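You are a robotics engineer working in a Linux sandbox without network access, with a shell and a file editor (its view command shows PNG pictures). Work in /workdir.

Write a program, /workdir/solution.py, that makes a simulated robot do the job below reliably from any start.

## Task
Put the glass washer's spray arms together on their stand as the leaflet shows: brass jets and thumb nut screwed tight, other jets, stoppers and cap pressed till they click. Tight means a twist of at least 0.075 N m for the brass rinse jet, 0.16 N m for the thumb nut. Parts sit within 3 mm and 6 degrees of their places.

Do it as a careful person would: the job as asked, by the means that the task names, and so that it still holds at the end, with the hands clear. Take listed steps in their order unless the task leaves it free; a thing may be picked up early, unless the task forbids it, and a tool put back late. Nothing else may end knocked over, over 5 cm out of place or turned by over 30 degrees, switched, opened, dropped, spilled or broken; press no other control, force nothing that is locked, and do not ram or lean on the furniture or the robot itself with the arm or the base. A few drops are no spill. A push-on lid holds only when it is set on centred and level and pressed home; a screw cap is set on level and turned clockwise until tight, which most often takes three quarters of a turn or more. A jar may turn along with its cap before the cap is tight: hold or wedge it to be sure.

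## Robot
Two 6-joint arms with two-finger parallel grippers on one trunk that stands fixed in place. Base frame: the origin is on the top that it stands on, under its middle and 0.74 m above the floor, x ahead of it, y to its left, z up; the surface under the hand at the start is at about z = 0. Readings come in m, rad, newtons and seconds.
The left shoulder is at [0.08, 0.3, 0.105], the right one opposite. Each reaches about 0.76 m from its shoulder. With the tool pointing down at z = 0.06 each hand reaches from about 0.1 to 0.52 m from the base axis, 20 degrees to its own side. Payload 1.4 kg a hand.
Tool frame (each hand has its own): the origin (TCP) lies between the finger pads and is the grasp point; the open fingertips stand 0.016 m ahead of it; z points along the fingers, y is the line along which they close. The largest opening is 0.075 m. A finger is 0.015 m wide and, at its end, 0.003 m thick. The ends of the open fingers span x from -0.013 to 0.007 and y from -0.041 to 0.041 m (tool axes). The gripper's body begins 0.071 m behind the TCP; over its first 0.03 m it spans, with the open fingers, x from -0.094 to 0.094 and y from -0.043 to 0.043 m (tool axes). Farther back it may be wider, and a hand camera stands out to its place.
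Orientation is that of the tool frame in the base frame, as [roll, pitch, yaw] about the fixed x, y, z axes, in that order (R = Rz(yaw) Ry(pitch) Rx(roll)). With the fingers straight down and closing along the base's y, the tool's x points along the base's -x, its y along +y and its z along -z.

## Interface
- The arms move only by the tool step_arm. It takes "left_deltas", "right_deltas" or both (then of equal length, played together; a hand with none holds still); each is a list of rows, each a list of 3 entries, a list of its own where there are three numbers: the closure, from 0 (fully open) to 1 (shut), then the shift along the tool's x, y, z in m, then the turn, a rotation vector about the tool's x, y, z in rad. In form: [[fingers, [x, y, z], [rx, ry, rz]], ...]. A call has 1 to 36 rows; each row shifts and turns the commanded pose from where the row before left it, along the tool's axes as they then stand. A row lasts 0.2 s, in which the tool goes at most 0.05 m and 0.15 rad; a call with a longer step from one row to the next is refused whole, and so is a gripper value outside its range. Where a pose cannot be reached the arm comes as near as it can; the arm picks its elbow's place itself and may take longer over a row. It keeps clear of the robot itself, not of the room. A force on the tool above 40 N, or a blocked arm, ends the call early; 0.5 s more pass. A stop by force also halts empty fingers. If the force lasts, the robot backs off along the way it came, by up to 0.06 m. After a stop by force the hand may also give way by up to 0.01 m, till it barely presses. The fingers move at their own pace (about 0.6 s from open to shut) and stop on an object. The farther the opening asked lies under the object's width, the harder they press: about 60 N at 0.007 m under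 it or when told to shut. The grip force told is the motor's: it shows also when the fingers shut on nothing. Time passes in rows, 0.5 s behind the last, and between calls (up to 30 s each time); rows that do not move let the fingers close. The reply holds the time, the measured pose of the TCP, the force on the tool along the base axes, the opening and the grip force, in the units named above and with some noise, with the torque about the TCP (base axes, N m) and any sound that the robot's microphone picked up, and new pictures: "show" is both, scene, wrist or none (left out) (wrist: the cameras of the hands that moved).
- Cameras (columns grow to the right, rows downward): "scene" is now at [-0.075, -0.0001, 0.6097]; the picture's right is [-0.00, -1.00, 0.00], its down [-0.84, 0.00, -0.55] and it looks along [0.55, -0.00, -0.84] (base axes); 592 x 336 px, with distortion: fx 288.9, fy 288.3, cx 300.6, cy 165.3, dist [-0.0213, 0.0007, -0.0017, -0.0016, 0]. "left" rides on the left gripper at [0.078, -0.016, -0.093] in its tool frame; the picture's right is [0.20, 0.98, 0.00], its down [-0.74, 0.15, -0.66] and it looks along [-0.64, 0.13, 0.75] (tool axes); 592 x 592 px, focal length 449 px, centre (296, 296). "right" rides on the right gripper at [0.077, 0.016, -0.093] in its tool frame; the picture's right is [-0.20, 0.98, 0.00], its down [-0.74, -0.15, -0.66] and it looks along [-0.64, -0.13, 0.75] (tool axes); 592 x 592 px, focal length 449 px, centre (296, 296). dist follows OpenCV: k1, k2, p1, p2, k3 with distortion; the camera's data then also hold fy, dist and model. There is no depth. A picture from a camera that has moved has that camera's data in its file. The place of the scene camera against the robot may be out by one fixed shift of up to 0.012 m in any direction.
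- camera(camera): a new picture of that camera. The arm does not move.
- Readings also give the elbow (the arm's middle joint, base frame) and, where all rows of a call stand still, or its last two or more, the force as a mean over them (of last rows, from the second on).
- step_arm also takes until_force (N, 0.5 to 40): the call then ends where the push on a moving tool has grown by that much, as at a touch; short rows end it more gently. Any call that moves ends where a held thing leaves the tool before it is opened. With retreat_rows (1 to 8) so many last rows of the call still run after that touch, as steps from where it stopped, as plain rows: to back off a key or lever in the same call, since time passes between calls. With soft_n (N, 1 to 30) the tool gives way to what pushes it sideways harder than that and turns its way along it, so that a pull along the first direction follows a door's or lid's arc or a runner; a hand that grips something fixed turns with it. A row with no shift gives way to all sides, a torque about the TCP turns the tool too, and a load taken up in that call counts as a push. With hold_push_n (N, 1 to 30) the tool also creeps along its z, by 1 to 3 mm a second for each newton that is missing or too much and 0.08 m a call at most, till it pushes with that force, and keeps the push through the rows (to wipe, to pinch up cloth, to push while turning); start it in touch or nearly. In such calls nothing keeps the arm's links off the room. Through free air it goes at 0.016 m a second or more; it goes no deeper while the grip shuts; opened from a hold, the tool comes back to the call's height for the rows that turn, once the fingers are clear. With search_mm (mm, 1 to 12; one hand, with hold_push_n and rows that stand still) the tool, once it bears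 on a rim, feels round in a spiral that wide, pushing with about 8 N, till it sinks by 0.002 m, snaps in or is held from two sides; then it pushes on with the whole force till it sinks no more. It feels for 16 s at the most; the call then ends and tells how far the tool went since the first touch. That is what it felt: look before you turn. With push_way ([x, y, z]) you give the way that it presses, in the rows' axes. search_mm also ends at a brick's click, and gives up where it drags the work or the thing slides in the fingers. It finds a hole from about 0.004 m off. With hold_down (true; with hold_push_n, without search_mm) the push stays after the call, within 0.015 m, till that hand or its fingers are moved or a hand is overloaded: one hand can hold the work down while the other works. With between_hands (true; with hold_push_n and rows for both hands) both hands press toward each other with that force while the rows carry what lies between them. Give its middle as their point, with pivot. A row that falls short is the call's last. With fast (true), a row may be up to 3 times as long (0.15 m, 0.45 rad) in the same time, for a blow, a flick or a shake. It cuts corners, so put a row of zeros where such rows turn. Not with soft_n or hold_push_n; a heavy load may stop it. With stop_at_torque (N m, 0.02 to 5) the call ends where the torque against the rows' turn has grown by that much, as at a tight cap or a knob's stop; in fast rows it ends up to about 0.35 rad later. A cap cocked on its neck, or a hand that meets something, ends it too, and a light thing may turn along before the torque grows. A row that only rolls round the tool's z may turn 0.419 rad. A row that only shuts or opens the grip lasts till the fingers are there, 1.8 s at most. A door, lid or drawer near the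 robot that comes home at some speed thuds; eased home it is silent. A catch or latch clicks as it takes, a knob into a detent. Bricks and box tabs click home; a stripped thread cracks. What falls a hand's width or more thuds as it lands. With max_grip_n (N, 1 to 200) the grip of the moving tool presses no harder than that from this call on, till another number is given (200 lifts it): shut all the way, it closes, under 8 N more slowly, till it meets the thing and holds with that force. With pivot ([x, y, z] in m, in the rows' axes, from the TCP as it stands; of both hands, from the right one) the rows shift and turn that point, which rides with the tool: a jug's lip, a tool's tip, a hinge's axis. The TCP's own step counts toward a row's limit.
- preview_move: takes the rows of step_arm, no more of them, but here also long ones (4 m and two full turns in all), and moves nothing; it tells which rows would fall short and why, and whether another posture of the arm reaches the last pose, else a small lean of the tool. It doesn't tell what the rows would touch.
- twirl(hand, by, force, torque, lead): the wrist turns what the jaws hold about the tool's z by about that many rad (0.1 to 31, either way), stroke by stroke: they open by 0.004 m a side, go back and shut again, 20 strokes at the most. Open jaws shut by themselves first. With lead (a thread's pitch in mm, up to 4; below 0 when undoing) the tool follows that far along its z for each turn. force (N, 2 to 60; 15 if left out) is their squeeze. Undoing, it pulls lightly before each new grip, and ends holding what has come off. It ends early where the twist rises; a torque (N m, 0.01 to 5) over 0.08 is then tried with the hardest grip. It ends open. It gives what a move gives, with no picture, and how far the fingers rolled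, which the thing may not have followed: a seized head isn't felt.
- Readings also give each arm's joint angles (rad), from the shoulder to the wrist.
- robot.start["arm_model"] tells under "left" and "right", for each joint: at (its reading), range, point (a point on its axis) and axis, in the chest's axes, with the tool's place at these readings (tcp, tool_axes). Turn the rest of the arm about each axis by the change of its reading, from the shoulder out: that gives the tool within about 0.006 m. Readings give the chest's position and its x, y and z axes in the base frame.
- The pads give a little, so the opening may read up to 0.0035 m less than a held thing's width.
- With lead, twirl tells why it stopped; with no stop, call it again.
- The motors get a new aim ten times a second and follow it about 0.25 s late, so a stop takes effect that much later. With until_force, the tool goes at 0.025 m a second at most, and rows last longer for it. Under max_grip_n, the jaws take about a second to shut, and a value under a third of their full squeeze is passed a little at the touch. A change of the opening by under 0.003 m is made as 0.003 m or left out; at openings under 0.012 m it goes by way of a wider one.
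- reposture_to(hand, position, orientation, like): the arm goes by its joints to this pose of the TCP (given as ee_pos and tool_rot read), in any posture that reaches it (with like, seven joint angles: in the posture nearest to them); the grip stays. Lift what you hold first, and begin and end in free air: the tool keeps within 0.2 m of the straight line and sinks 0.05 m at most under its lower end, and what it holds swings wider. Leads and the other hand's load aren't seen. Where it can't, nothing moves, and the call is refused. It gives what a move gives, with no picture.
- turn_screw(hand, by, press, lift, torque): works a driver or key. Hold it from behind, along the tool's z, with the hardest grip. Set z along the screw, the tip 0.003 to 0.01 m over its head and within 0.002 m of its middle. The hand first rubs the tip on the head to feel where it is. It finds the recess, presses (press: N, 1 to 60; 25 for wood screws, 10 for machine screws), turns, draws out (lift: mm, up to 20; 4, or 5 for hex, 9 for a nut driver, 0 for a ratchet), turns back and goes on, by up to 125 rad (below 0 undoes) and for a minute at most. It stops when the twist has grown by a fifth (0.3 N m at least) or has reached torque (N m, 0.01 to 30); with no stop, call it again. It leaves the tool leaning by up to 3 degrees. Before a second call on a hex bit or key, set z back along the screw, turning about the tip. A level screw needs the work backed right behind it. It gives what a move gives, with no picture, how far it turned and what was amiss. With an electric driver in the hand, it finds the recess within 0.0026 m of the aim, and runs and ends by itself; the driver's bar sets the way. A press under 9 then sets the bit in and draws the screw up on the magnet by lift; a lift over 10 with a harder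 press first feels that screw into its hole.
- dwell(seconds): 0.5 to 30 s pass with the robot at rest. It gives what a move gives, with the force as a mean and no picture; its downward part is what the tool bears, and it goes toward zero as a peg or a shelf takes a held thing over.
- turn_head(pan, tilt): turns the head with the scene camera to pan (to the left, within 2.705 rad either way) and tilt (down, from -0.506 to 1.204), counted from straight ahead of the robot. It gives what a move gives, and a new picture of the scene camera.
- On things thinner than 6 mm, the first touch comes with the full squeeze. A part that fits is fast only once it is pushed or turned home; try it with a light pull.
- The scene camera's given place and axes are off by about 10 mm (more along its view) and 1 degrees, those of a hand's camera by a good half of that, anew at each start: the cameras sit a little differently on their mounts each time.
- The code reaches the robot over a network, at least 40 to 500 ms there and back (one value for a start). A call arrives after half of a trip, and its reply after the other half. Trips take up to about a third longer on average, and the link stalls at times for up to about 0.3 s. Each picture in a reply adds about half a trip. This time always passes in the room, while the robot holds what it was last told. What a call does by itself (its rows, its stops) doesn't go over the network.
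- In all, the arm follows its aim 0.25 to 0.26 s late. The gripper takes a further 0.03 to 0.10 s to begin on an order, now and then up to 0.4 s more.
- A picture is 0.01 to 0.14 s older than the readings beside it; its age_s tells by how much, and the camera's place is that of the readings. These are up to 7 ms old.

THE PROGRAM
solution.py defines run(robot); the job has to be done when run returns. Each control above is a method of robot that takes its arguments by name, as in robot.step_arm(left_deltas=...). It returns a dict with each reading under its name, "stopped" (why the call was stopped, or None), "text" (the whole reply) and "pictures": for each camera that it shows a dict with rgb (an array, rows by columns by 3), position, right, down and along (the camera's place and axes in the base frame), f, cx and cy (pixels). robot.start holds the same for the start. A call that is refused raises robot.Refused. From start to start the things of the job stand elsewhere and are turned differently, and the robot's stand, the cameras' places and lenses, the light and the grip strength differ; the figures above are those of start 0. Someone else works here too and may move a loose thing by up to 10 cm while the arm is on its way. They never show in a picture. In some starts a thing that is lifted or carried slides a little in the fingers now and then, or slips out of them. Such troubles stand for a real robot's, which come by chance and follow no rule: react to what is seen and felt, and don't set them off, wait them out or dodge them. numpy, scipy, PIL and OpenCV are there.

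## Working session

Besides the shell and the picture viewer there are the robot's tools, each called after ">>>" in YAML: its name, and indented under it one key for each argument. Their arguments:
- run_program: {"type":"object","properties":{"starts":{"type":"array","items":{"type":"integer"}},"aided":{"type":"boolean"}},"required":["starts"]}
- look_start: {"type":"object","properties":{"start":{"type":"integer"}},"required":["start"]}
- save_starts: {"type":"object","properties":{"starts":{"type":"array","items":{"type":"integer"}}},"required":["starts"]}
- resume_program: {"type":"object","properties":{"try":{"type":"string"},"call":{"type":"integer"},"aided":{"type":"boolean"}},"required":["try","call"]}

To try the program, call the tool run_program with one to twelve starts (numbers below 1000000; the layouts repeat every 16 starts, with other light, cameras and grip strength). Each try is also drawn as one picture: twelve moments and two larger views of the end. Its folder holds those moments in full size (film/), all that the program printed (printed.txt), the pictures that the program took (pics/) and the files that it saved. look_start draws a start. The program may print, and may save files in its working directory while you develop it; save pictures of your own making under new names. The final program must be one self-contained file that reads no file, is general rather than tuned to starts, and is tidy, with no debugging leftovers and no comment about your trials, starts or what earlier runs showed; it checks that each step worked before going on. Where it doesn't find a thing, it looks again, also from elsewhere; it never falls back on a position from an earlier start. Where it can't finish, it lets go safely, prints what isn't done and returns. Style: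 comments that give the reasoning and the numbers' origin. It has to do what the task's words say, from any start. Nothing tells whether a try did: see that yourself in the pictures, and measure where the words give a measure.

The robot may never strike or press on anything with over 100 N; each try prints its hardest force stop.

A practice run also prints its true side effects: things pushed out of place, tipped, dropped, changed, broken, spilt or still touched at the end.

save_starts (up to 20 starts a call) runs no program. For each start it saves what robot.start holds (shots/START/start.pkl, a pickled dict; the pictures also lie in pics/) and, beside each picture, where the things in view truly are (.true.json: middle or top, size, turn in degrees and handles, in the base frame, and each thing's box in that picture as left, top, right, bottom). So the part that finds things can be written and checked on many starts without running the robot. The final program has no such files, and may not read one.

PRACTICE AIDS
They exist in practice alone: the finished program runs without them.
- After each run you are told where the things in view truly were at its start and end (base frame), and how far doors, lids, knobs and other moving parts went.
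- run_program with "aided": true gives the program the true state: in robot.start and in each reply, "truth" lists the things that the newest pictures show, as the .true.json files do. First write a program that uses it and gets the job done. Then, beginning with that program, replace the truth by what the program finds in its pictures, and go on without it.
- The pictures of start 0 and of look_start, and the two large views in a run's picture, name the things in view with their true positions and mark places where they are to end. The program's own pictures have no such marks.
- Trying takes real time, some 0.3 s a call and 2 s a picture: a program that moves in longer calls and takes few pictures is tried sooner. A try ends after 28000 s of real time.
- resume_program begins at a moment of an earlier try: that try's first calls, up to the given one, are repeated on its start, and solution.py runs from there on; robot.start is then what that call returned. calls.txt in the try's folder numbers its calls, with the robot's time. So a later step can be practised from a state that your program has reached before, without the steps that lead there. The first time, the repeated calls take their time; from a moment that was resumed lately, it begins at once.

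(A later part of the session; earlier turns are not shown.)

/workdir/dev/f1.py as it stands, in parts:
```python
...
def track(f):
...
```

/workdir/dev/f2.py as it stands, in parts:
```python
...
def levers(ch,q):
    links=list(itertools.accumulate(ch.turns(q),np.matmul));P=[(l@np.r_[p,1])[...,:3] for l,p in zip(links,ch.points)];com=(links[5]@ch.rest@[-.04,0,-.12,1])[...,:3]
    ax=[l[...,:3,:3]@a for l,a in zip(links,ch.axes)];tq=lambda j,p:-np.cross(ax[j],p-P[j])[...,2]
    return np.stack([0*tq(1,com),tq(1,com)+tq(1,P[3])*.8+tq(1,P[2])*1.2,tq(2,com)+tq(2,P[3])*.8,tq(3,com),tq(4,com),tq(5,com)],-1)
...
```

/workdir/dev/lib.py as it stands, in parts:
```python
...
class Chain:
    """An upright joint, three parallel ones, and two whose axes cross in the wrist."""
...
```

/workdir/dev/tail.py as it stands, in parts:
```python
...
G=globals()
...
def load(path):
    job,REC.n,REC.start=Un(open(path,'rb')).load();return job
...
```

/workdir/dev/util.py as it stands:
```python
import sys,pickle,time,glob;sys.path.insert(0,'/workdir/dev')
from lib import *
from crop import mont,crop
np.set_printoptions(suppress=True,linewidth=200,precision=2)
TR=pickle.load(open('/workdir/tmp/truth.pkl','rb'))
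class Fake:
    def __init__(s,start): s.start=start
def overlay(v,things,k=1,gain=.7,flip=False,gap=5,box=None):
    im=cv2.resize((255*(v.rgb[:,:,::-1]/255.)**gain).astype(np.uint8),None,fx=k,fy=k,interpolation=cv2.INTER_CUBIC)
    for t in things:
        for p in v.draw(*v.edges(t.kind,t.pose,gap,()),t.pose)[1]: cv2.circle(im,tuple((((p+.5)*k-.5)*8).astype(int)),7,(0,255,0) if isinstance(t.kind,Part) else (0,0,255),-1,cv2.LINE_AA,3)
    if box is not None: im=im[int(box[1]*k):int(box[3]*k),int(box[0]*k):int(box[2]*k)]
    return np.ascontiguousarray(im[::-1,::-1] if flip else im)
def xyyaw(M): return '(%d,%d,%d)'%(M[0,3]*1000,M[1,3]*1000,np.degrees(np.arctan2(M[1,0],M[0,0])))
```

```bash
cd /workdir && cat dev/f2.py dev/f3.py dev/f4.py dev/f1.py dev/fake.py; ls runs runs/012_start0 | head -80
```

```text
from util import *
from scipy.optimize import least_squares
def series(f):
    """per hand: knots (t,c), readings (t,q), gravity levers"""
    s,L=pickle.load(open(f+'/log.pkl','rb'));out=[]
    for h in 'left','right':
        ch=Chain(s,h);told=lambda r:frame(Rotation.from_euler('xyz',r[h+'_tool_rot']).as_matrix(),r[h+'_ee_pos'])
        C=told(s);mount=inv(C)@camera_pose(s['pictures'][h]);T=[0];Cs=[ch.joints(C)];R=[]
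        for i,(n,k,r) in enumerate(L):
            if n=='step_arm' and h+'_deltas' in k:
                if r['stopped'] or any('reach' in x for x in r) or set(k)-{'left_deltas','right_deltas','show'}: break
                rows=k[h+'_deltas'];t=r['time']-.5-.2*len(rows);T.append(max(t,T[-1]));Cs.append(Cs[-1])
                for _,p,w in rows: C=C@frame(rot(w),p);t+=.2;T.append(t);Cs.append(ch.joints(C))
                R.append((r['time'],ch.joints(told(r))))
            elif n=='camera' and k['camera']==h and 'time' in r: R.append((r['time'],ch.joints(camera_pose(r['pictures'][h])@inv(mount))))
        if len(R)>8: out.append((np.array(T),np.array(Cs),np.array([x[0] for x in R]),np.array([x[1] for x in R]),ch))
    return out
def levers(ch,q):
    links=list(itertools.accumulate(ch.turns(q),np.matmul));P=[(l@np.r_[p,1])[...,:3] for l,p in zip(links,ch.points)];com=(links[5]@ch.rest@[-.04,0,-.12,1])[...,:3]
    ax=[l[...,:3,:3]@a for l,a in zip(links,ch.axes)];tq=lambda j,p:-np.cross(ax[j],p-P[j])[...,2]
    return np.stack([0*tq(1,com),tq(1,com)+tq(1,P[3])*.8+tq(1,P[2])*1.2,tq(2,com)+tq(2,P[3])*.8,tq(3,com),tq(4,com),tq(5,com)],-1)
def build(D,j,H=3.,dt=.02):
    X=[]
    for T,C,tr,Q,ch in D:
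        G=levers(ch,Q)
        for k in range(1,len(tr)):
            if tr[k]-tr[k-1]>.05: X.append((np.maximum(tr[k]-np.arange(H,0,-dt),tr[k-1]),tr[k-1],tr[k],T,C[:,j],Q[k-1,j],Q[k,j],G[k,j]))
    return X
def pred(X,p,dt=.02):
    tau,delay,f,b,fg,bg,t2=p
    t=np.array([x[0] for x in X]);c=np.array([np.interp(x[0]-delay,x[3],x[4]) for x in X]);G=np.array([x[7] for x in X])
    q=np.array([x[5] if x[2]-x[1]<3 else np.interp(x[0][0]-delay-tau,x[3],x[4]) for x in X]);q0=np.array([x[5] for x in X])
    still=np.array([np.ptp(np.interp(np.linspace(x[1]-.3,x[0][0],9),x[3],x[4]))<1e-4 for x in X]);q=np.where(still,q0,q);u=c[:,0]
    for k in range(1,t.shape[1]):
        h=t[:,k]-t[:,k-1];u=u+(c[:,k]-u)*(1-np.exp(-h/t2));e=u-q-b-bg*G;F=f+fg*np.abs(G);q=q+np.sign(e)*np.maximum(np.abs(e)-F,0)*(1-np.exp(-h/tau))
    return q
if __name__=='__main__':
    D=sum([series(f) for f in sys.argv[1:]],[])
    for j in range(6):
        X=build(D,j);y=np.array([x[6] for x in X])
        r=least_squares(lambda p:(pred(X,p)-y)*1000,[.3,.1,.008,0,0,0,.05],loss='soft_l1',f_scale=2,x_scale=[.1,.1,.01,.01,.01,.01,.1],bounds=([.02,0,0,-1,-1,-1,.01],[2,.5,1,1,1,1,1]),diff_step=None,max_nfev=30)
        print(j,len(X),'tau %.2f delay %.2f t2 %.2f'%tuple(r.x[[0,1,6]]),'f %.1f b %.1f fg %.1f bg %.1f'%tuple(r.x[2:6]*1000),'mad %.1f rms %.1f'%(np.median(abs(r.fun)),r.fun.std()),'G',np.percentile([x[7] for x in X],[5,50,95]).round(2))
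from f2 import *
dt=.02
def pack(D,j):
    n=int(max(d[2][-1] for d in D)/dt)+2;t=np.arange(n)*dt
    G=np.array([np.interp(t,d[2],levers(d[4],d[3])[:,j]) for d in D])
    return t,G
def sim(D,j,t,G,p):
    tau,delay,f,b,fg,bg,t2,creep=p
    c=np.array([np.interp(t-delay,d[0],d[1][:,j]) for d in D]);q=c[:,0].copy();u=q.copy();Q=np.zeros_like(c);a,a2=1-np.exp(-dt/tau),1-np.exp(-dt/t2)
    F=f+fg*np.abs(G);B=b+bg*G
    for k in range(len(t)):
        u+=(c[:,k]-u)*a2;e=u-q-B[:,k];q+=(e-np.clip(e,-F[:,k],F[:,k]))*a+e*creep*dt;Q[:,k]=q
    return np.concatenate([(np.interp(d[2],t,Q[i])-d[3][:,j])[2:] for i,d in enumerate(D)])*1000
if __name__=='__main__':
    D=sum([series(f) for f in sys.argv[1:]],[])
    for j in range(6):
        t,G=pack(D,j)
        r=least_squares(lambda p:sim(D,j,t,G,p),[.2,.1,.008,0,0,0,.05,.02],loss='soft_l1',f_scale=2,x_scale=[.1,.1,.01,.01,.01,.01,.1,.1],bounds=([.02,0,0,-1,-1,-1,.01,0],[2,.5,1,1,1,1,1,1]),max_nfev=14)
        R=r.fun.reshape(len(D),-1) if len(set(len(d[2]) for d in D))==1 else r.fun[None]
        print(j,'tau %.2f delay %.2f t2 %.2f creep %.2f'%tuple(r.x[[0,1,6,7]]),'f %.1f b %.1f fg %.1f bg %.1f'%tuple(r.x[2:6]*1000),'mad %.1f rms %.1f'%(np.median(abs(r.fun)),r.fun.std()),'mean',R.mean(1).round(1),'sd',R.std(1).round(1),flush=True)
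from f1 import *
import matplotlib;matplotlib.use('Agg');import matplotlib.pyplot as P
fig,ax=P.subplots(3,6,figsize=(19,10))
for f in sys.argv[1:]:
  for h,o in track(f).items():
    for n,(i,cs,q,q2,w) in enumerate(o):
        if i<3 or len(cs)>14: continue
        seg=(i-3)//35;still=(np.abs(np.diff(cs,axis=0)).max(1)<1e-5).sum()
        for j in range(6): ax[seg,j].plot((q2-q)[j]*1000,(cs[-1]-q2)[j]*1000,'.',ms=4,color='rggbb'[still])
for a in ax.ravel(): a.set_xlim(-60,60);a.set_ylim(-40,40);a.grid()
P.tight_layout();P.savefig('tmp/m1.png',dpi=90)
from util import *
def track(f):
    s,L=pickle.load(open(f+'/log.pkl','rb'));out={'left':[],'right':[]}
    for h in out:
        ch=Chain(s,h);told=lambda r:frame(Rotation.from_euler('xyz',r[h+'_tool_rot']).as_matrix(),r[h+'_ee_pos'])
        C=told(s);q=ch.joints(C);c=q
        for i,(n,k,r) in enumerate(L):
            if n=='step_arm' and h+'_deltas' in k:
                if r['stopped'] or any('reach' in x for x in r) or 'hold_push_n' in k: break
                cs=[c]
                for _,p,w in k[h+'_deltas']: C=C@frame(rot(w),p);cs.append(ch.joints(C))
                q2=ch.joints(told(r));out[h].append((i+1,np.array(cs),q,q2,r[h+'_width']));q=q2;c=cs[-1]
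    return out
if __name__=='__main__':
    o=track(sys.argv[1])
    for i,cs,q,q2,w in o[sys.argv[2]]: print(i,len(cs)-1,'dc',*['%5d'%x for x in (cs[-1]-cs[0])*1000],' dq',*['%5d'%x for x in (q2-q)*1000],' e',*['%4d'%x for x in (cs[-1]-q2)*1000])
# kinematic stand-in for the robot, to catch plain errors before a real run
import sys,os,pickle;os.makedirs('/workdir/tmp/fk',exist_ok=True);os.chdir('/workdir/tmp/fk');src=open('/workdir/solution.py').read();exec(compile(src,'solution.py','exec'))
class R:
    class Refused(Exception): pass
    def __init__(s,st):
        s.start=pickle.load(open(f'/workdir/shots/{st}/start.pkl','rb'));s.r=dict(s.start);s.r.pop('pictures')
    def step_arm(s,**k):
        for h in('left','right'):
            for c,p,w in k.get(h+'_deltas',[]):
                assert norm(p)<=.05 and norm(w)<=.15,(p,w)
                M=frame(Rotation.from_euler('xyz',s.r[h+'_tool_rot']).as_matrix(),s.r[h+'_ee_pos'])@frame(rot(w),p)
                s.r[h+'_ee_pos']=M[:3,3];s.r[h+'_tool_rot']=Rotation.from_matrix(M[:3,:3]).as_euler('xyz');s.r[h+'_width']=.075*(1-c);s.r['time']+=.2
        s.r['time']+=.5;return dict(s.r)
    def camera(s,camera): return {'pictures':s.start['pictures']}
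    def turn_head(s,**k): return {'pictures':s.start['pictures']}
run(R(int(sys.argv[1])));print(open('log.txt').read()[-2500:])
runs:
002_start1
003_start0
004_start0
005_start0
006_start0
007_start0
008_start0
008_start1
009_start0
009_start1
009_start10
009_start11
009_start2
009_start3
009_start4
009_start5
009_start6
009_start7
009_start8
009_start9
010_start14
010_start15
010_start2
010_start3
010_start4
010_start5
010_start8
010_start9
011_start0
011_start3
011_start6
011_start8
012_start0
012_start8
013_start0
013_start1
013_start2

runs/012_start0:
calls.txt
ck_16_begun.pkl
ck_34_picked.pkl
ck_49_ring.pkl
ck_64_picked.pkl
ck_84_wash.pkl
film
film.png
log.pkl
log.txt
pics
printed.txt
solution.py
v005.jpg
v007.jpg
v009.jpg
v012.jpg
v014.jpg
v016.jpg
v018.jpg
v023.jpg
v035.jpg
v037.jpg
v041.jpg
v047.jpg
v049.jpg
v052.jpg
v057.jpg
v065.jpg
v067.jpg
v073.jpg
v082.jpg
v084.jpg
```

```bash
cd /workdir && cat runs/012_start0/log.txt | cut -c1-220; tail -5 runs/012_start0/calls.txt | cut -c1-200
```

```text
[5 20s c9] look l d=[ 3.8  7.3 -2.6  1.1  1.2  0.5] STAND:0.66 JET_B:0.56
[7 23s c9] look l d=[-1.3  2.4 -0.8  0.2  0.1  0.3] STAND:0.65 JET_B:0.49
[9 26s c10] look l d=[ 4.1  0.6  0.   0.2 -0.1  0.1] STAND:0.71 JET_B:0.46
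[12 33s c11] look r d=[ 1.8 -5.8 -1.  -2.2  2.2  1.7] STAND:0.53
[14 37s c12] look r d=[-4.5 -6.9 -2.1 -0.1  0.6 -1. ] STAND:0.61 ARM_B:0.48
[16 40s c13] look r d=[ 1.3 -0.3 -0.1 -0.   0.  -0. ] STAND:0.54 JET_B:0.47
[16 40s c16] STAND(320,-104,74 t0 s0.55) ARM_BOARD(321,257,12 t0 s0.50) JET_BOARD(315,-397,9 t0 s0.47) TUB(293,542,42 t0 s0.51) LEAFLET(576,-91,135 t0 s0.70) wash arm(326,340,27 t0 s0.58) rinse arm(265,222,19 t0 s0.36) b
[16 40s c19] plan ring(368,136,12 t0 s0.00) right slip
[18 51s c21] look r d=[ 2.5 -5.8 -1.5 -0.7  0.1 -0.6] ARM_B:0.72
[23 58s c23] look r d=[ 1.3  2.   1.6 -0.1 -0.1 -0. ] ARM_B:0.62
[32 71s c23] at grasp [ 0.1 -0.2 -0.1 -0.2  0.4 -0.1] [-6.1 -5.5 -0.5]
[33 72s c23] width 0.03 60.2
[35 74s c24] look r d=[ 0.  -0.3 -0.  -0.  -0.  -0. ] ARM_B:0.61 HELD 0.64 p[-1.5 -0.  22.3] ax[ 0.34 -0.03 -0.94]
[35 74s c24] put cost 0.298061833132393 0.0
[37 77s c25] look r d=[-4.6  1.6 -0.1  0.6  0.3 -0.1] STAND:0.63 HELD 0.58 p[-1.6 -0.1 22.5] ax[ 0.33 -0.02 -0.94]
[37 77s c25] miss [ 8.6 -2.4  6.4  0.1 -1.5  0.7]
[41 81s c25] look r d=[ 0.5 -0.   0.1  0.  -0.1 -0. ] STAND:0.56 HELD 0.57 p[-1.6 -0.1 22.4] ax[ 0.34 -0.02 -0.94]
[41 81s c25] miss [-0.3  0.3  0.5  0.2 -0.  -0.2]
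[43 84s c25] lined True [ 0.1  0.1 -1.9  0.2 -0.2  0.1] [-0.1  0.4  0.7]
[44 88s c25] down [ 0.3 -1.1 -4.3 -0.2 -0.2 -0. ] [-0.7  0.4  1.4]
[47 90s c26] look r d=[ 0.1 -0.5  0.1  0.   0.1  0. ] STAND:0.55
[47 90s c26] placed [  -0.   -0.    0.    0.    0. -105.]
[49 94s c26] look r d=[ 0.3  0.1  0.   0.1  0.1 -0.1] STAND:0.64
[49 94s c26] placed [  -0.    0.   -0.    0.   -0. -105.]
[49 94s c28] plan wash arm(326,340,27 t0 s0.58) left slip
[52 102s c30] look l d=[ 4.1  2.6  4.2 -0.2 -0.4  0.2] wash :0.75 ARM_B:0.77 rinse:0.59
[57 109s c32] look l d=[ 0.5 -0.2 -0.4 -0.1 -0.1 -0.1] wash :0.70 ARM_B:0.75 rinse:0.66
[62 117s c33] at grasp [ 0.  -0.5  0.6 -0.3  0.5  0.2] [-2.3 -1.3 -1.4]
[63 119s c33] width 0.041 59.7
[65 120s c34] look l d=[ 0.   0.1  0.1  0.1 -0.   0.1] rinse:0.61 ARM_B:0.75 HELD 0.65 p[12.4  0.  30.3] ax[-0.5   0.   -0.87]
[65 120s c34] put cost 0.7857536826572531 0.017711111111111115
[67 126s c35] look l d=[ 0.6  0.5 -0.7  0.1  0.1  0. ] JET_B:0.54 STAND:0.59 HELD 0.64 p[12.4  0.  30.3] ax[-0.5   0.   -0.87]
[67 126s c35] miss [ 2.3 -3.6  2.  -1.   0.7  0.4]
[73 132s c36] look l d=[-0.3 -0.3 -0.4  0.1  0.1 -0.1] JET_B:0.51 STAND:0.60 HELD 0.61 p[12.4  0.  30.3] ax[-0.5  -0.   -0.87]
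[73 132s c36] miss [ 0.7 -0.4 -0.4 -0.3 -0.1 -0.1]
[78 139s c36] lined False [ 2.2  0.1 -0.6 -0.2 -0.2  0.4] [ 3.4 -6.1  2.6]
[79 142s c36] down [-1.2 -0.2 -3.2 -0.2  0.1 -0.3] [ 2.  -0.7  0.4]
[82 145s c37] look l d=[-1.4  0.4 -1.  -0.1 -0.2 -0.2] wash :0.65 STAND:0.58 JET_B:0.52
[82 145s c37] placed [ -0.    0.1   1.7   0.    0.5 179.6]
[84 148s c37] look l d=[ 1.2 -0.4  0.8 -0.2 -0.1  0.2] JET_B:0.47 wash :0.66 STAND:0.61
[84 148s c37] placed [ -0.1   0.1   1.7  -0.    0.5 179.6]
[84 148s c37] end
80 143.6 s step_arm
81 145.0 s step_arm
82 145.2 s camera
83 147.5 s step_arm
84 147.6 s camera
```

```bash
cd /workdir && cat > dev/f5.py <<'E'
from f1 import *
from f2 import levers
rows=[[] for _ in range(6)]
for f in sys.argv[1:]:
  s,L=pickle.load(open(f+'/log.pkl','rb'))
  for h,o in track(f).items():
    ch=Chain(s,h)
    for n,(i,cs,q,q2,w) in enumerate(o):
        if i<3 or len(cs)>14: continue
        still=(np.abs(np.diff(cs,axis=0)).max(1)<1e-5).sum();G=levers(ch,q2)
        for j in range(6): rows[j].append((still,len(cs)-1-still,(cs[-1]-cs[0])[j]*1000,(q2-q)[j]*1000,(cs[-1]-q2)[j]*1000,(cs[0]-q)[j]*1000,G[j],(i-3)//35,hash((f,h))%1000))
for j in range(6):
    R=np.array(rows[j]);print('joint',j)
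    for lo,hi in (.3,2),(2,5),(5,10),(10,20),(20,99):
        o=''
        for st in (0,),(1,),(2,4):
            m=np.isin(R[:,0],st)&(abs(R[:,3])>lo)&(abs(R[:,3])<=hi)&(np.sign(R[:,2])==np.sign(R[:,3]))
            e=R[m,4]*np.sign(R[m,3])
            if j==1: e=e-19*R[m,6]
            o+='   n%3d e %5.1f sd %4.1f'%(m.sum(),e.mean() if m.any() else 0,e.std() if m.any() else 0)
        print('  dq %4.1f-%2d'%(lo,hi),o)
    m=(abs(R[:,3])<.3);print('  stuck |e| pct',np.percentile(abs(R[m,4])-(j==1)*19*R[m,6],[50,80,95,100]).round(1))
E
cd dev && python3 f5.py ../runs/013_start{0,1,2}
```

```text
joint 0
  dq  0.3- 2    n 66 e   1.1 sd  4.9   n 18 e   2.8 sd  3.5   n 38 e   0.5 sd  3.8
  dq  2.0- 5    n 38 e   3.4 sd  3.6   n 17 e   2.9 sd  3.1   n 19 e   3.5 sd  3.0
  dq  5.0-10    n 32 e   6.3 sd  2.8   n 13 e   5.6 sd  4.0   n 21 e   6.0 sd  2.5
  dq 10.0-20    n 31 e   5.7 sd  2.4   n  8 e   6.7 sd  2.2   n 24 e   5.7 sd  2.5
  dq 20.0-99    n 58 e   4.8 sd  3.0   n 22 e   4.5 sd  2.7   n 48 e   4.6 sd  3.0
  stuck |e| pct [ 3.6  5.5  8.2 10.3]
joint 1
  dq  0.3- 2    n 67 e  -6.4 sd 11.8   n 30 e  -7.8 sd 10.4   n 47 e  -7.0 sd 12.4
  dq  2.0- 5    n 26 e   2.7 sd  4.1   n 14 e  -0.1 sd  7.6   n 14 e   2.7 sd  6.5
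  dq  5.0-10    n 20 e   6.6 sd  4.8   n  2 e  11.2 sd  0.4   n 13 e   5.0 sd  4.0
  dq 10.0-20    n 24 e   4.0 sd  4.0   n 11 e   6.2 sd  3.2   n 15 e   5.7 sd  4.0
  dq 20.0-99    n 25 e   5.5 sd  2.9   n 12 e   2.8 sd  3.3   n 19 e   4.5 sd  2.7
  stuck |e| pct [-0.7  3.8  7.7 10.3]
joint 2
  dq  0.3- 2    n 48 e   5.5 sd 10.2   n 15 e   2.7 sd 11.2   n 37 e   4.1 sd  9.9
  dq  2.0- 5    n 42 e   6.5 sd 10.8   n 19 e   5.5 sd 11.6   n 20 e   9.0 sd  8.5
  dq  5.0-10    n 17 e  15.6 sd  6.7   n 11 e  10.9 sd  7.2   n 14 e   9.8 sd  6.9
  dq 10.0-20    n 33 e  11.4 sd  7.5   n  8 e   7.9 sd  5.2   n 17 e   9.4 sd  4.3
  dq 20.0-99    n 53 e  12.4 sd  8.1   n 19 e  15.3 sd  8.3   n 37 e  11.7 sd  7.7
  stuck |e| pct [ 7.7 13.8 22.5 34.6]
joint 3
  dq  0.3- 2    n 57 e   1.2 sd  8.2   n 20 e   4.2 sd  8.3   n 37 e   5.8 sd  7.1
  dq  2.0- 5    n 37 e   5.3 sd  8.5   n 13 e   8.2 sd  6.8   n 23 e   6.6 sd  7.4
  dq  5.0-10    n 29 e  11.5 sd  5.0   n  7 e  12.1 sd  5.4   n 14 e  12.6 sd  4.9
  dq 10.0-20    n 33 e  13.8 sd  3.7   n 10 e  11.6 sd  2.8   n 20 e  12.4 sd  5.5
  dq 20.0-99    n 43 e  18.1 sd  5.9   n 15 e  14.6 sd  4.2   n 31 e  13.9 sd  4.3
  stuck |e| pct [ 7.3 11.3 14.1 25. ]
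joint 4
  dq  0.3- 2    n 52 e   2.3 sd  7.1   n 15 e   1.0 sd  7.2   n 34 e   1.6 sd  7.4
  dq  2.0- 5    n 45 e   7.4 sd  6.0   n 18 e   8.5 sd  5.2   n 24 e   3.8 sd  5.9
  dq  5.0-10    n 27 e   9.9 sd  4.1   n 11 e   9.6 sd  3.5   n 20 e   9.6 sd  3.2
  dq 10.0-20    n 29 e  12.6 sd  3.1   n 14 e  11.5 sd  2.0   n 25 e  11.0 sd  2.5
  dq 20.0-99    n 39 e  16.0 sd  3.8   n 14 e  11.5 sd  2.0   n 40 e  10.8 sd  2.7
  stuck |e| pct [ 6.8  9.4 13.8 15.4]
joint 5
  dq  0.3- 2    n 68 e   2.4 sd  7.2   n 18 e   1.4 sd  5.3   n 28 e   4.3 sd  5.7
  dq  2.0- 5    n 34 e   5.8 sd  5.7   n 15 e   6.6 sd  6.5   n 22 e   7.5 sd  4.4
  dq  5.0-10    n 21 e   9.1 sd  5.9   n 12 e   8.2 sd  3.3   n 27 e   9.2 sd  3.8
  dq 10.0-20    n 22 e  11.7 sd  3.2   n  7 e  12.1 sd  3.1   n 21 e   9.6 sd  2.8
  dq 20.0-99    n 53 e  14.8 sd  4.4   n 21 e  11.3 sd  2.5   n 35 e  10.5 sd  3.5
  stuck |e| pct [ 6.2  9.3 11.4 13.4]
```

```bash
cd /workdir && cat > dev/f6.py <<'E'
from f1 import *
from f2 import levers
rows=[[] for _ in range(6)]
for f in sys.argv[1:]:
  s,L=pickle.load(open(f+'/log.pkl','rb'))
  for h,o in track(f).items():
    ch=Chain(s,h);last=[None]*6
    for n,(i,cs,q,q2,w) in enumerate(o):
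        if i<3 or len(cs)>14: last=[None]*6;continue
        still=(np.abs(np.diff(cs,axis=0)).max(1)<1e-5).sum();G=levers(ch,q2)
        for j in range(6):
            dc,dq,e=(cs[-1]-cs[0])[j]*1000,(q2-q)[j]*1000,(cs[-1]-q2)[j]*1000
            if abs(dc)<1:
                if last[j]: rows[j].append((2,last[j][2],0,dq*last[j][0],last[j][3]));last[j]=(last[j][0],e,9,last[j][3])
                continue
            if last[j] and last[j][2]>=1:
                sg=np.sign(dc)
                if sg==last[j][0]: rows[j].append((0,still,abs(dc),(dq-dc)*sg,0))
                elif dq*sg>4: rows[j].append((1,still,abs(dc),(dq-dc)*sg,G[j]))
            last[j]=(np.sign(dc),e,still,abs(dq)) if dq*np.sign(dc)>4 else None
for j in range(6):
    R=np.array(rows[j]);print('joint',j)
    for lo,hi in (1,6),(6,15),(15,99):
        m=(R[:,0]==0)&(R[:,2]>lo)&(R[:,2]<=hi);print('  same dir dc',lo,hi,np.sort(R[m,3]).round(0).astype(int))
    m=R[:,0]==1;print('  reverse: lost',R[m,3].mean().round(1),R[m,3].std().round(1),m.sum())
    for st in 0,1,2:
        m=(R[:,0]==2)&(R[:,1]==st)&(R[:,4]>15);print('  creep after still',st,np.sort(R[m,3]).round(0).astype(int))
E
cd dev && python3 f6.py ../runs/013_start{0,1,2}
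```

```text
joint 0
  same dir dc 1 6 [-4 -3 -3 -3 -2 -2 -2 -1 -1  0  1  1  1  2  5]
  same dir dc 6 15 [-8 -7 -5 -5 -4 -4 -2 -2 -2 -1 -1  0  0  0  0  0  0  0  0  1  1  2  6]
  same dir dc 15 99 [-8 -5 -5 -5 -4 -4 -3 -3 -3 -2 -2 -2 -2 -2 -2 -2 -1 -1 -1  0  0  1  1  1  1  2  2  3  3  3  3  4  4  4  5  6]
  reverse: lost -8.9 3.8 78
  creep after still 0 [-3 -2 -1 -1 -1 -1  0  0  0  0  0  0  0  1  1  1  1  1  1  1  1  1  1  1  2  2  2  2  2  2]
  creep after still 1 [-1 -1  0  0  0  1  1  1  1  2  3]
  creep after still 2 [-2 -1 -1  0  0  1  1  3]
joint 1
  same dir dc 1 6 [-3 -2 -2  0  0  2]
  same dir dc 6 15 [-4 -4 -4 -3 -2 -2 -1 -1 -1  0  1  2  2  2  2  7]
  same dir dc 15 99 [-7 -7 -6 -4 -2 -2 -2 -1  0  1  1  2  3  4  4]
  reverse: lost -32.0 10.0 13
  creep after still 0 [-2  0  0  1  1  1  1  2  2]
  creep after still 1 [-2  0  0  2  5]
  creep after still 2 [-1  1  2  6]
joint 2
  same dir dc 1 6 [-3 -1 -1  0  1  5]
  same dir dc 6 15 [-12 -10 -10  -9  -9  -9  -9  -4  -4  -1   0   0   1   1   5   5   8]
  same dir dc 15 99 [-18 -14 -11  -8  -7  -6  -5  -4  -2  -2  -1  -1   0   0   0   1   2   3   4   4   4   5   6   8   9  10]
  reverse: lost -20.2 8.1 25
  creep after still 0 [-2 -2 -1  0  1  2  2  3  4  4  4  4  5  5  5  6  9 14 23]
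  creep after still 1 [ 0  0  0  1  5  8 11 14]
  creep after still 2 [-10   0   1   1   4]
joint 3
  same dir dc 1 6 [-5 -3 -3 -2 -1 -1  1  2  5  8]
  same dir dc 6 15 [-5 -5 -4 -1 -1  1  3  4 10]
  same dir dc 15 99 [-16 -11  -8  -8  -7  -7  -6  -3  -3  -3  -3  -3  -3  -2  -2  -2  -2  -1  -1   0   1   1   1   2   2]
  reverse: lost -25.2 7.0 29
  creep after still 0 [-1  0  2  2  3  3  3  4  4  7  7  7  8 10 10 10 12]
  creep after still 1 [-1  0  1  2  3  3  4  4  7  8 12]
  creep after still 2 [-2  1  4  5  5  7  9 11]
joint 4
  same dir dc 1 6 [-5 -2 -2 -2 -2 -2 -2 -1 -1 -1  0  0  1  3  3  5  5  6  7]
  same dir dc 6 15 [-8 -6 -6 -5 -4 -3 -3 -3 -1  1  1  2  3  3  4]
  same dir dc 15 99 [-12 -10  -6  -6  -6  -5  -5  -5  -5  -5  -5  -4  -4  -4  -3  -3  -2  -2  -2  -2  -2  -2  -2  -1   0   0   0   1   2   3   3   4]
  reverse: lost -21.7 5.4 44
  creep after still 0 [ 0  1  2  3  3  3  4  4  5  5  5  6  6  8  8  8  8  9  9  9 12]
  creep after still 1 [1 1 2 2 2 3 3 3 5 7 7]
  creep after still 2 [-2 -1  0  2  2  3  3  5  5]
joint 5
  same dir dc 1 6 [-4 -3 -3 -3 -2 -2 -1 -1  0  0  1  1  2  2  3  4  5  5]
  same dir dc 6 15 [-3 -3 -3 -1  0  0  1  7]
  same dir dc 15 99 [-13  -8  -8  -7  -7  -7  -6  -6  -5  -5  -5  -5  -4  -4  -4  -3  -3  -3  -3  -3  -2  -2  -2  -2  -2  -1  -1   0   0   1   1   1   2   4]
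  reverse: lost -20.3 5.1 35
  creep after still 0 [ 2  2  3  3  3  3  3  3  4  4  6  6  7  7  7  7 10 14 15]
  creep after still 1 [-1  0  1  2  2  2  4  5  5  5  6]
  creep after still 2 [-1  1  1  1  2  3  3  4  5  8]
```

```bash
cd /workdir && cat > dev/f7.py <<'E'
from f1 import *
o=track(sys.argv[1])[sys.argv[2]]
for i,cs,q,q2,w in o[int(sys.argv[3]):int(sys.argv[4])]:
    still=(np.abs(np.diff(cs,axis=0)).max(1)<1e-5).sum()
    print(i,len(cs)-1-still,still,*['| %4d %4d e%4d q%5d'%((cs[-1]-cs[0])[j]*1000,(q2-q)[j]*1000,(cs[-1]-q2)[j]*1000,q2[j]*1000) for j in (0,1,2,3)])
E
cd dev && python3 f7.py ../runs/013_start0 left 36 72
```

```text
37 16 2 |   10    5 e   7 q -157 |  395  367 e  21 q  140 | -394 -384 e -28 q 1424 |  -71  -74 e  -7 q 1190
38 2 0 |   -9   -3 e   0 q -160 |    2   13 e  11 q  153 |   70   24 e  16 q 1449 |   19    5 e   7 q 1195
39 1 2 |    0    0 e   1 q -160 |    0    0 e  11 q  153 |    0    5 e  11 q 1454 |    3    0 e  11 q 1195
40 1 4 |    0   -1 e   2 q -162 |   49   47 e  13 q  200 |    0    3 e   7 q 1458 |    0    0 e  10 q 1196
41 1 4 |  -19  -12 e  -5 q -174 |    0    0 e  13 q  200 |   -4    0 e   3 q 1458 |   -9    0 e   1 q 1195
42 1 0 |   19    9 e   5 q -165 |    0   -1 e  14 q  199 |    4    3 e   4 q 1461 |    0    0 e   2 q 1195
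43 1 4 |    0    0 e   5 q -165 |    0    0 e  14 q  199 |    0    0 e   4 q 1461 |    9    1 e  10 q 1196
44 1 4 |    3    5 e   4 q -160 |    0    0 e  14 q  199 |   -4    1 e   0 q 1462 |    0   -1 e  12 q 1194
45 1 2 |   19   21 e   2 q -138 |   -7    0 e   7 q  199 |  -35  -20 e -14 q 1441 |    0    4 e   8 q 1198
46 1 2 |   34   32 e   4 q -105 |    0    0 e   7 q  199 |   20    0 e   5 q 1441 |    0    3 e   4 q 1202
47 4 0 |  -19   -7 e  -7 q -113 |    7    0 e  15 q  199 |    0    1 e   3 q 1443 |    0    0 e   4 q 1202
48 4 0 |    3    0 e  -3 q -113 |   18   17 e  15 q  216 |    0   -1 e   4 q 1442 |    0    1 e   3 q 1203
49 2 2 |  -34  -32 e  -6 q -145 |    0    0 e  14 q  217 |    9    2 e  11 q 1444 |    4   -2 e   9 q 1201
50 2 1 |    0    0 e  -6 q -145 |  -24   -1 e  -8 q  216 |  -69  -34 e -23 q 1410 |  -20   -4 e  -5 q 1196
51 1 0 |    0    0 e  -6 q -145 |    0    0 e  -8 q  216 |  -35  -44 e -14 q 1366 |    0    0 e  -6 q 1197
52 1 1 |  -67  -73 e   0 q -218 |    0    1 e -10 q  218 |   19   -1 e   7 q 1364 |   35   12 e  16 q 1210
53 2 0 |    0   -1 e   0 q -220 |    0   -1 e  -8 q  216 |   10   14 e   2 q 1379 |   26   24 e  18 q 1234
54 4 0 |    0    0 e   0 q -220 |   -6    1 e -16 q  217 |    0   -2 e   4 q 1376 |  -70  -34 e -16 q 1199
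55 1 4 |    0    0 e   0 q -219 |    0    0 e -16 q  217 |   10    0 e  15 q 1376 |   34    8 e  10 q 1208
56 4 0 |   69   64 e   5 q -155 |  -24  -25 e -15 q  192 |  -65  -25 e -25 q 1351 |   -4    0 e   5 q 1208
57 1 0 |    0    0 e   5 q -155 |   14    0 e  -1 q  191 |    3   -5 e -15 q 1345 |    0    0 e   6 q 1207
58 4 0 |    0    0 e   5 q -155 |    0    0 e  -1 q  191 |   -4    0 e -19 q 1344 |    4    0 e  10 q 1207
59 1 1 |   69   72 e   3 q  -83 |    0    0 e  -1 q  192 |   20    0 e   1 q 1344 |   34   34 e  10 q 1242
60 0 6 |    0    0 e   2 q  -82 |    0    0 e   0 q  191 |    0    0 e   0 q 1345 |    0    0 e  11 q 1241
61 2 2 |  -19  -14 e  -2 q  -97 |   -2    1 e  -5 q  193 |    3   -2 e   6 q 1342 |    0    5 e   5 q 1247
62 1 1 |    9    5 e   2 q  -92 |  -14   -3 e -16 q  190 |  -23    0 e -17 q 1343 |    0   -2 e   8 q 1244
63 2 2 |    9    5 e   6 q  -86 |    0    1 e -17 q  191 |    0   -5 e -12 q 1338 |    0    1 e   6 q 1246
64 2 0 |    0    0 e   5 q  -85 |    0   -6 e -10 q  184 |   70   54 e   3 q 1392 |    0    0 e   6 q 1246
65 1 1 |    0    0 e   5 q  -85 |    6    1 e  -5 q  186 |   19   17 e   6 q 1409 |    0    1 e   5 q 1247
66 2 1 |    0    0 e   5 q  -85 |  -49  -41 e -12 q  144 |  -69  -48 e -15 q 1361 |    0    0 e   5 q 1247
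67 4 1 |  -19   -9 e  -4 q  -95 |    0    0 e -12 q  144 |    0   -1 e -14 q 1360 |    0    0 e   4 q 1248
68 1 4 |   19    7 e   7 q  -87 |   48   13 e  23 q  157 |   -9    0 e -23 q 1359 |   -3   -3 e   4 q 1245
69 2 1 |  -19   -7 e  -5 q  -94 |   -2    6 e  14 q  163 |    0   -4 e -19 q 1355 |    4    0 e   7 q 1245
70 1 1 |    9    3 e   0 q  -90 |   13   11 e  16 q  174 |    0    0 e -19 q 1355 |    0    0 e   8 q 1244
71 2 4 |    3    1 e   3 q  -89 |    0    3 e  13 q  178 |   20   -1 e   1 q 1354 |    0    1 e   7 q 1246
72 16 2 |  -64  -55 e  -4 q -145 |  104  100 e  17 q  278 | -105  -80 e -22 q 1273 | -258 -239 e -12 q 1006
```

```bash
cd /workdir/dev && timeout 500 python3 f3.py ../runs/013_start{0,1,2}
```

```text
0 tau 0.02 delay 0.00 t2 0.01 creep 0.10 f 6.3 b -0.6 fg -998.9 bg -805.4 mad 1.8 rms 2.7 mean [ 0.1 -0.7  0.1  0.7  1.4 -1.3] sd [2.8 2.3 2.5 2.5 2.8 2.6]
1 tau 0.08 delay 0.00 t2 0.17 creep 0.03 f 4.4 b -1.6 fg 19.1 bg 0.5 mad 1.9 rms 3.0 mean [ 1.5  1.1 -1.4 -2.   0.1  1.7] sd [2.9 2.6 2.4 2.5 2.2 3.1]
2 tau 0.19 delay 0.04 t2 0.01 creep 0.08 f 32.3 b 31.7 fg -40.6 bg -73.7 mad 3.1 rms 4.8 mean [-1.9 -0.4  2.2  0.7  0.5 -2.5] sd [4.7 4.4 4.4 3.5 4.8 5.1]
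3 tau 0.36 delay 0.00 t2 0.01 creep 0.07 f 8.8 b -1.2 fg 72.4 bg 40.3 mad 2.1 rms 3.6 mean [ 0.8 -1.5 -1.8 -0.6  1.6  1.5] sd [2.5 3.7 3.3 2.9 3.9 3.7]
4 tau 0.38 delay 0.00 t2 0.01 creep 0.03 f 8.8 b -0.4 fg 92.6 bg 83.2 mad 1.6 rms 2.6 mean [-0.6 -0.5 -0.2 -0.   1.4  0.1] sd [2.1 2.5 3.3 2.3 2.6 2.2]
5 tau 0.26 delay 0.00 t2 0.11 creep 0.10 f 9.6 b -0.8 fg 1000.0 bg -720.2 mad 1.9 rms 2.8 mean [ 0.4  0.4 -0.8  0.7  0.8 -1.4] sd [2.6 2.5 3.3 2.7 2.3 2.7]
```

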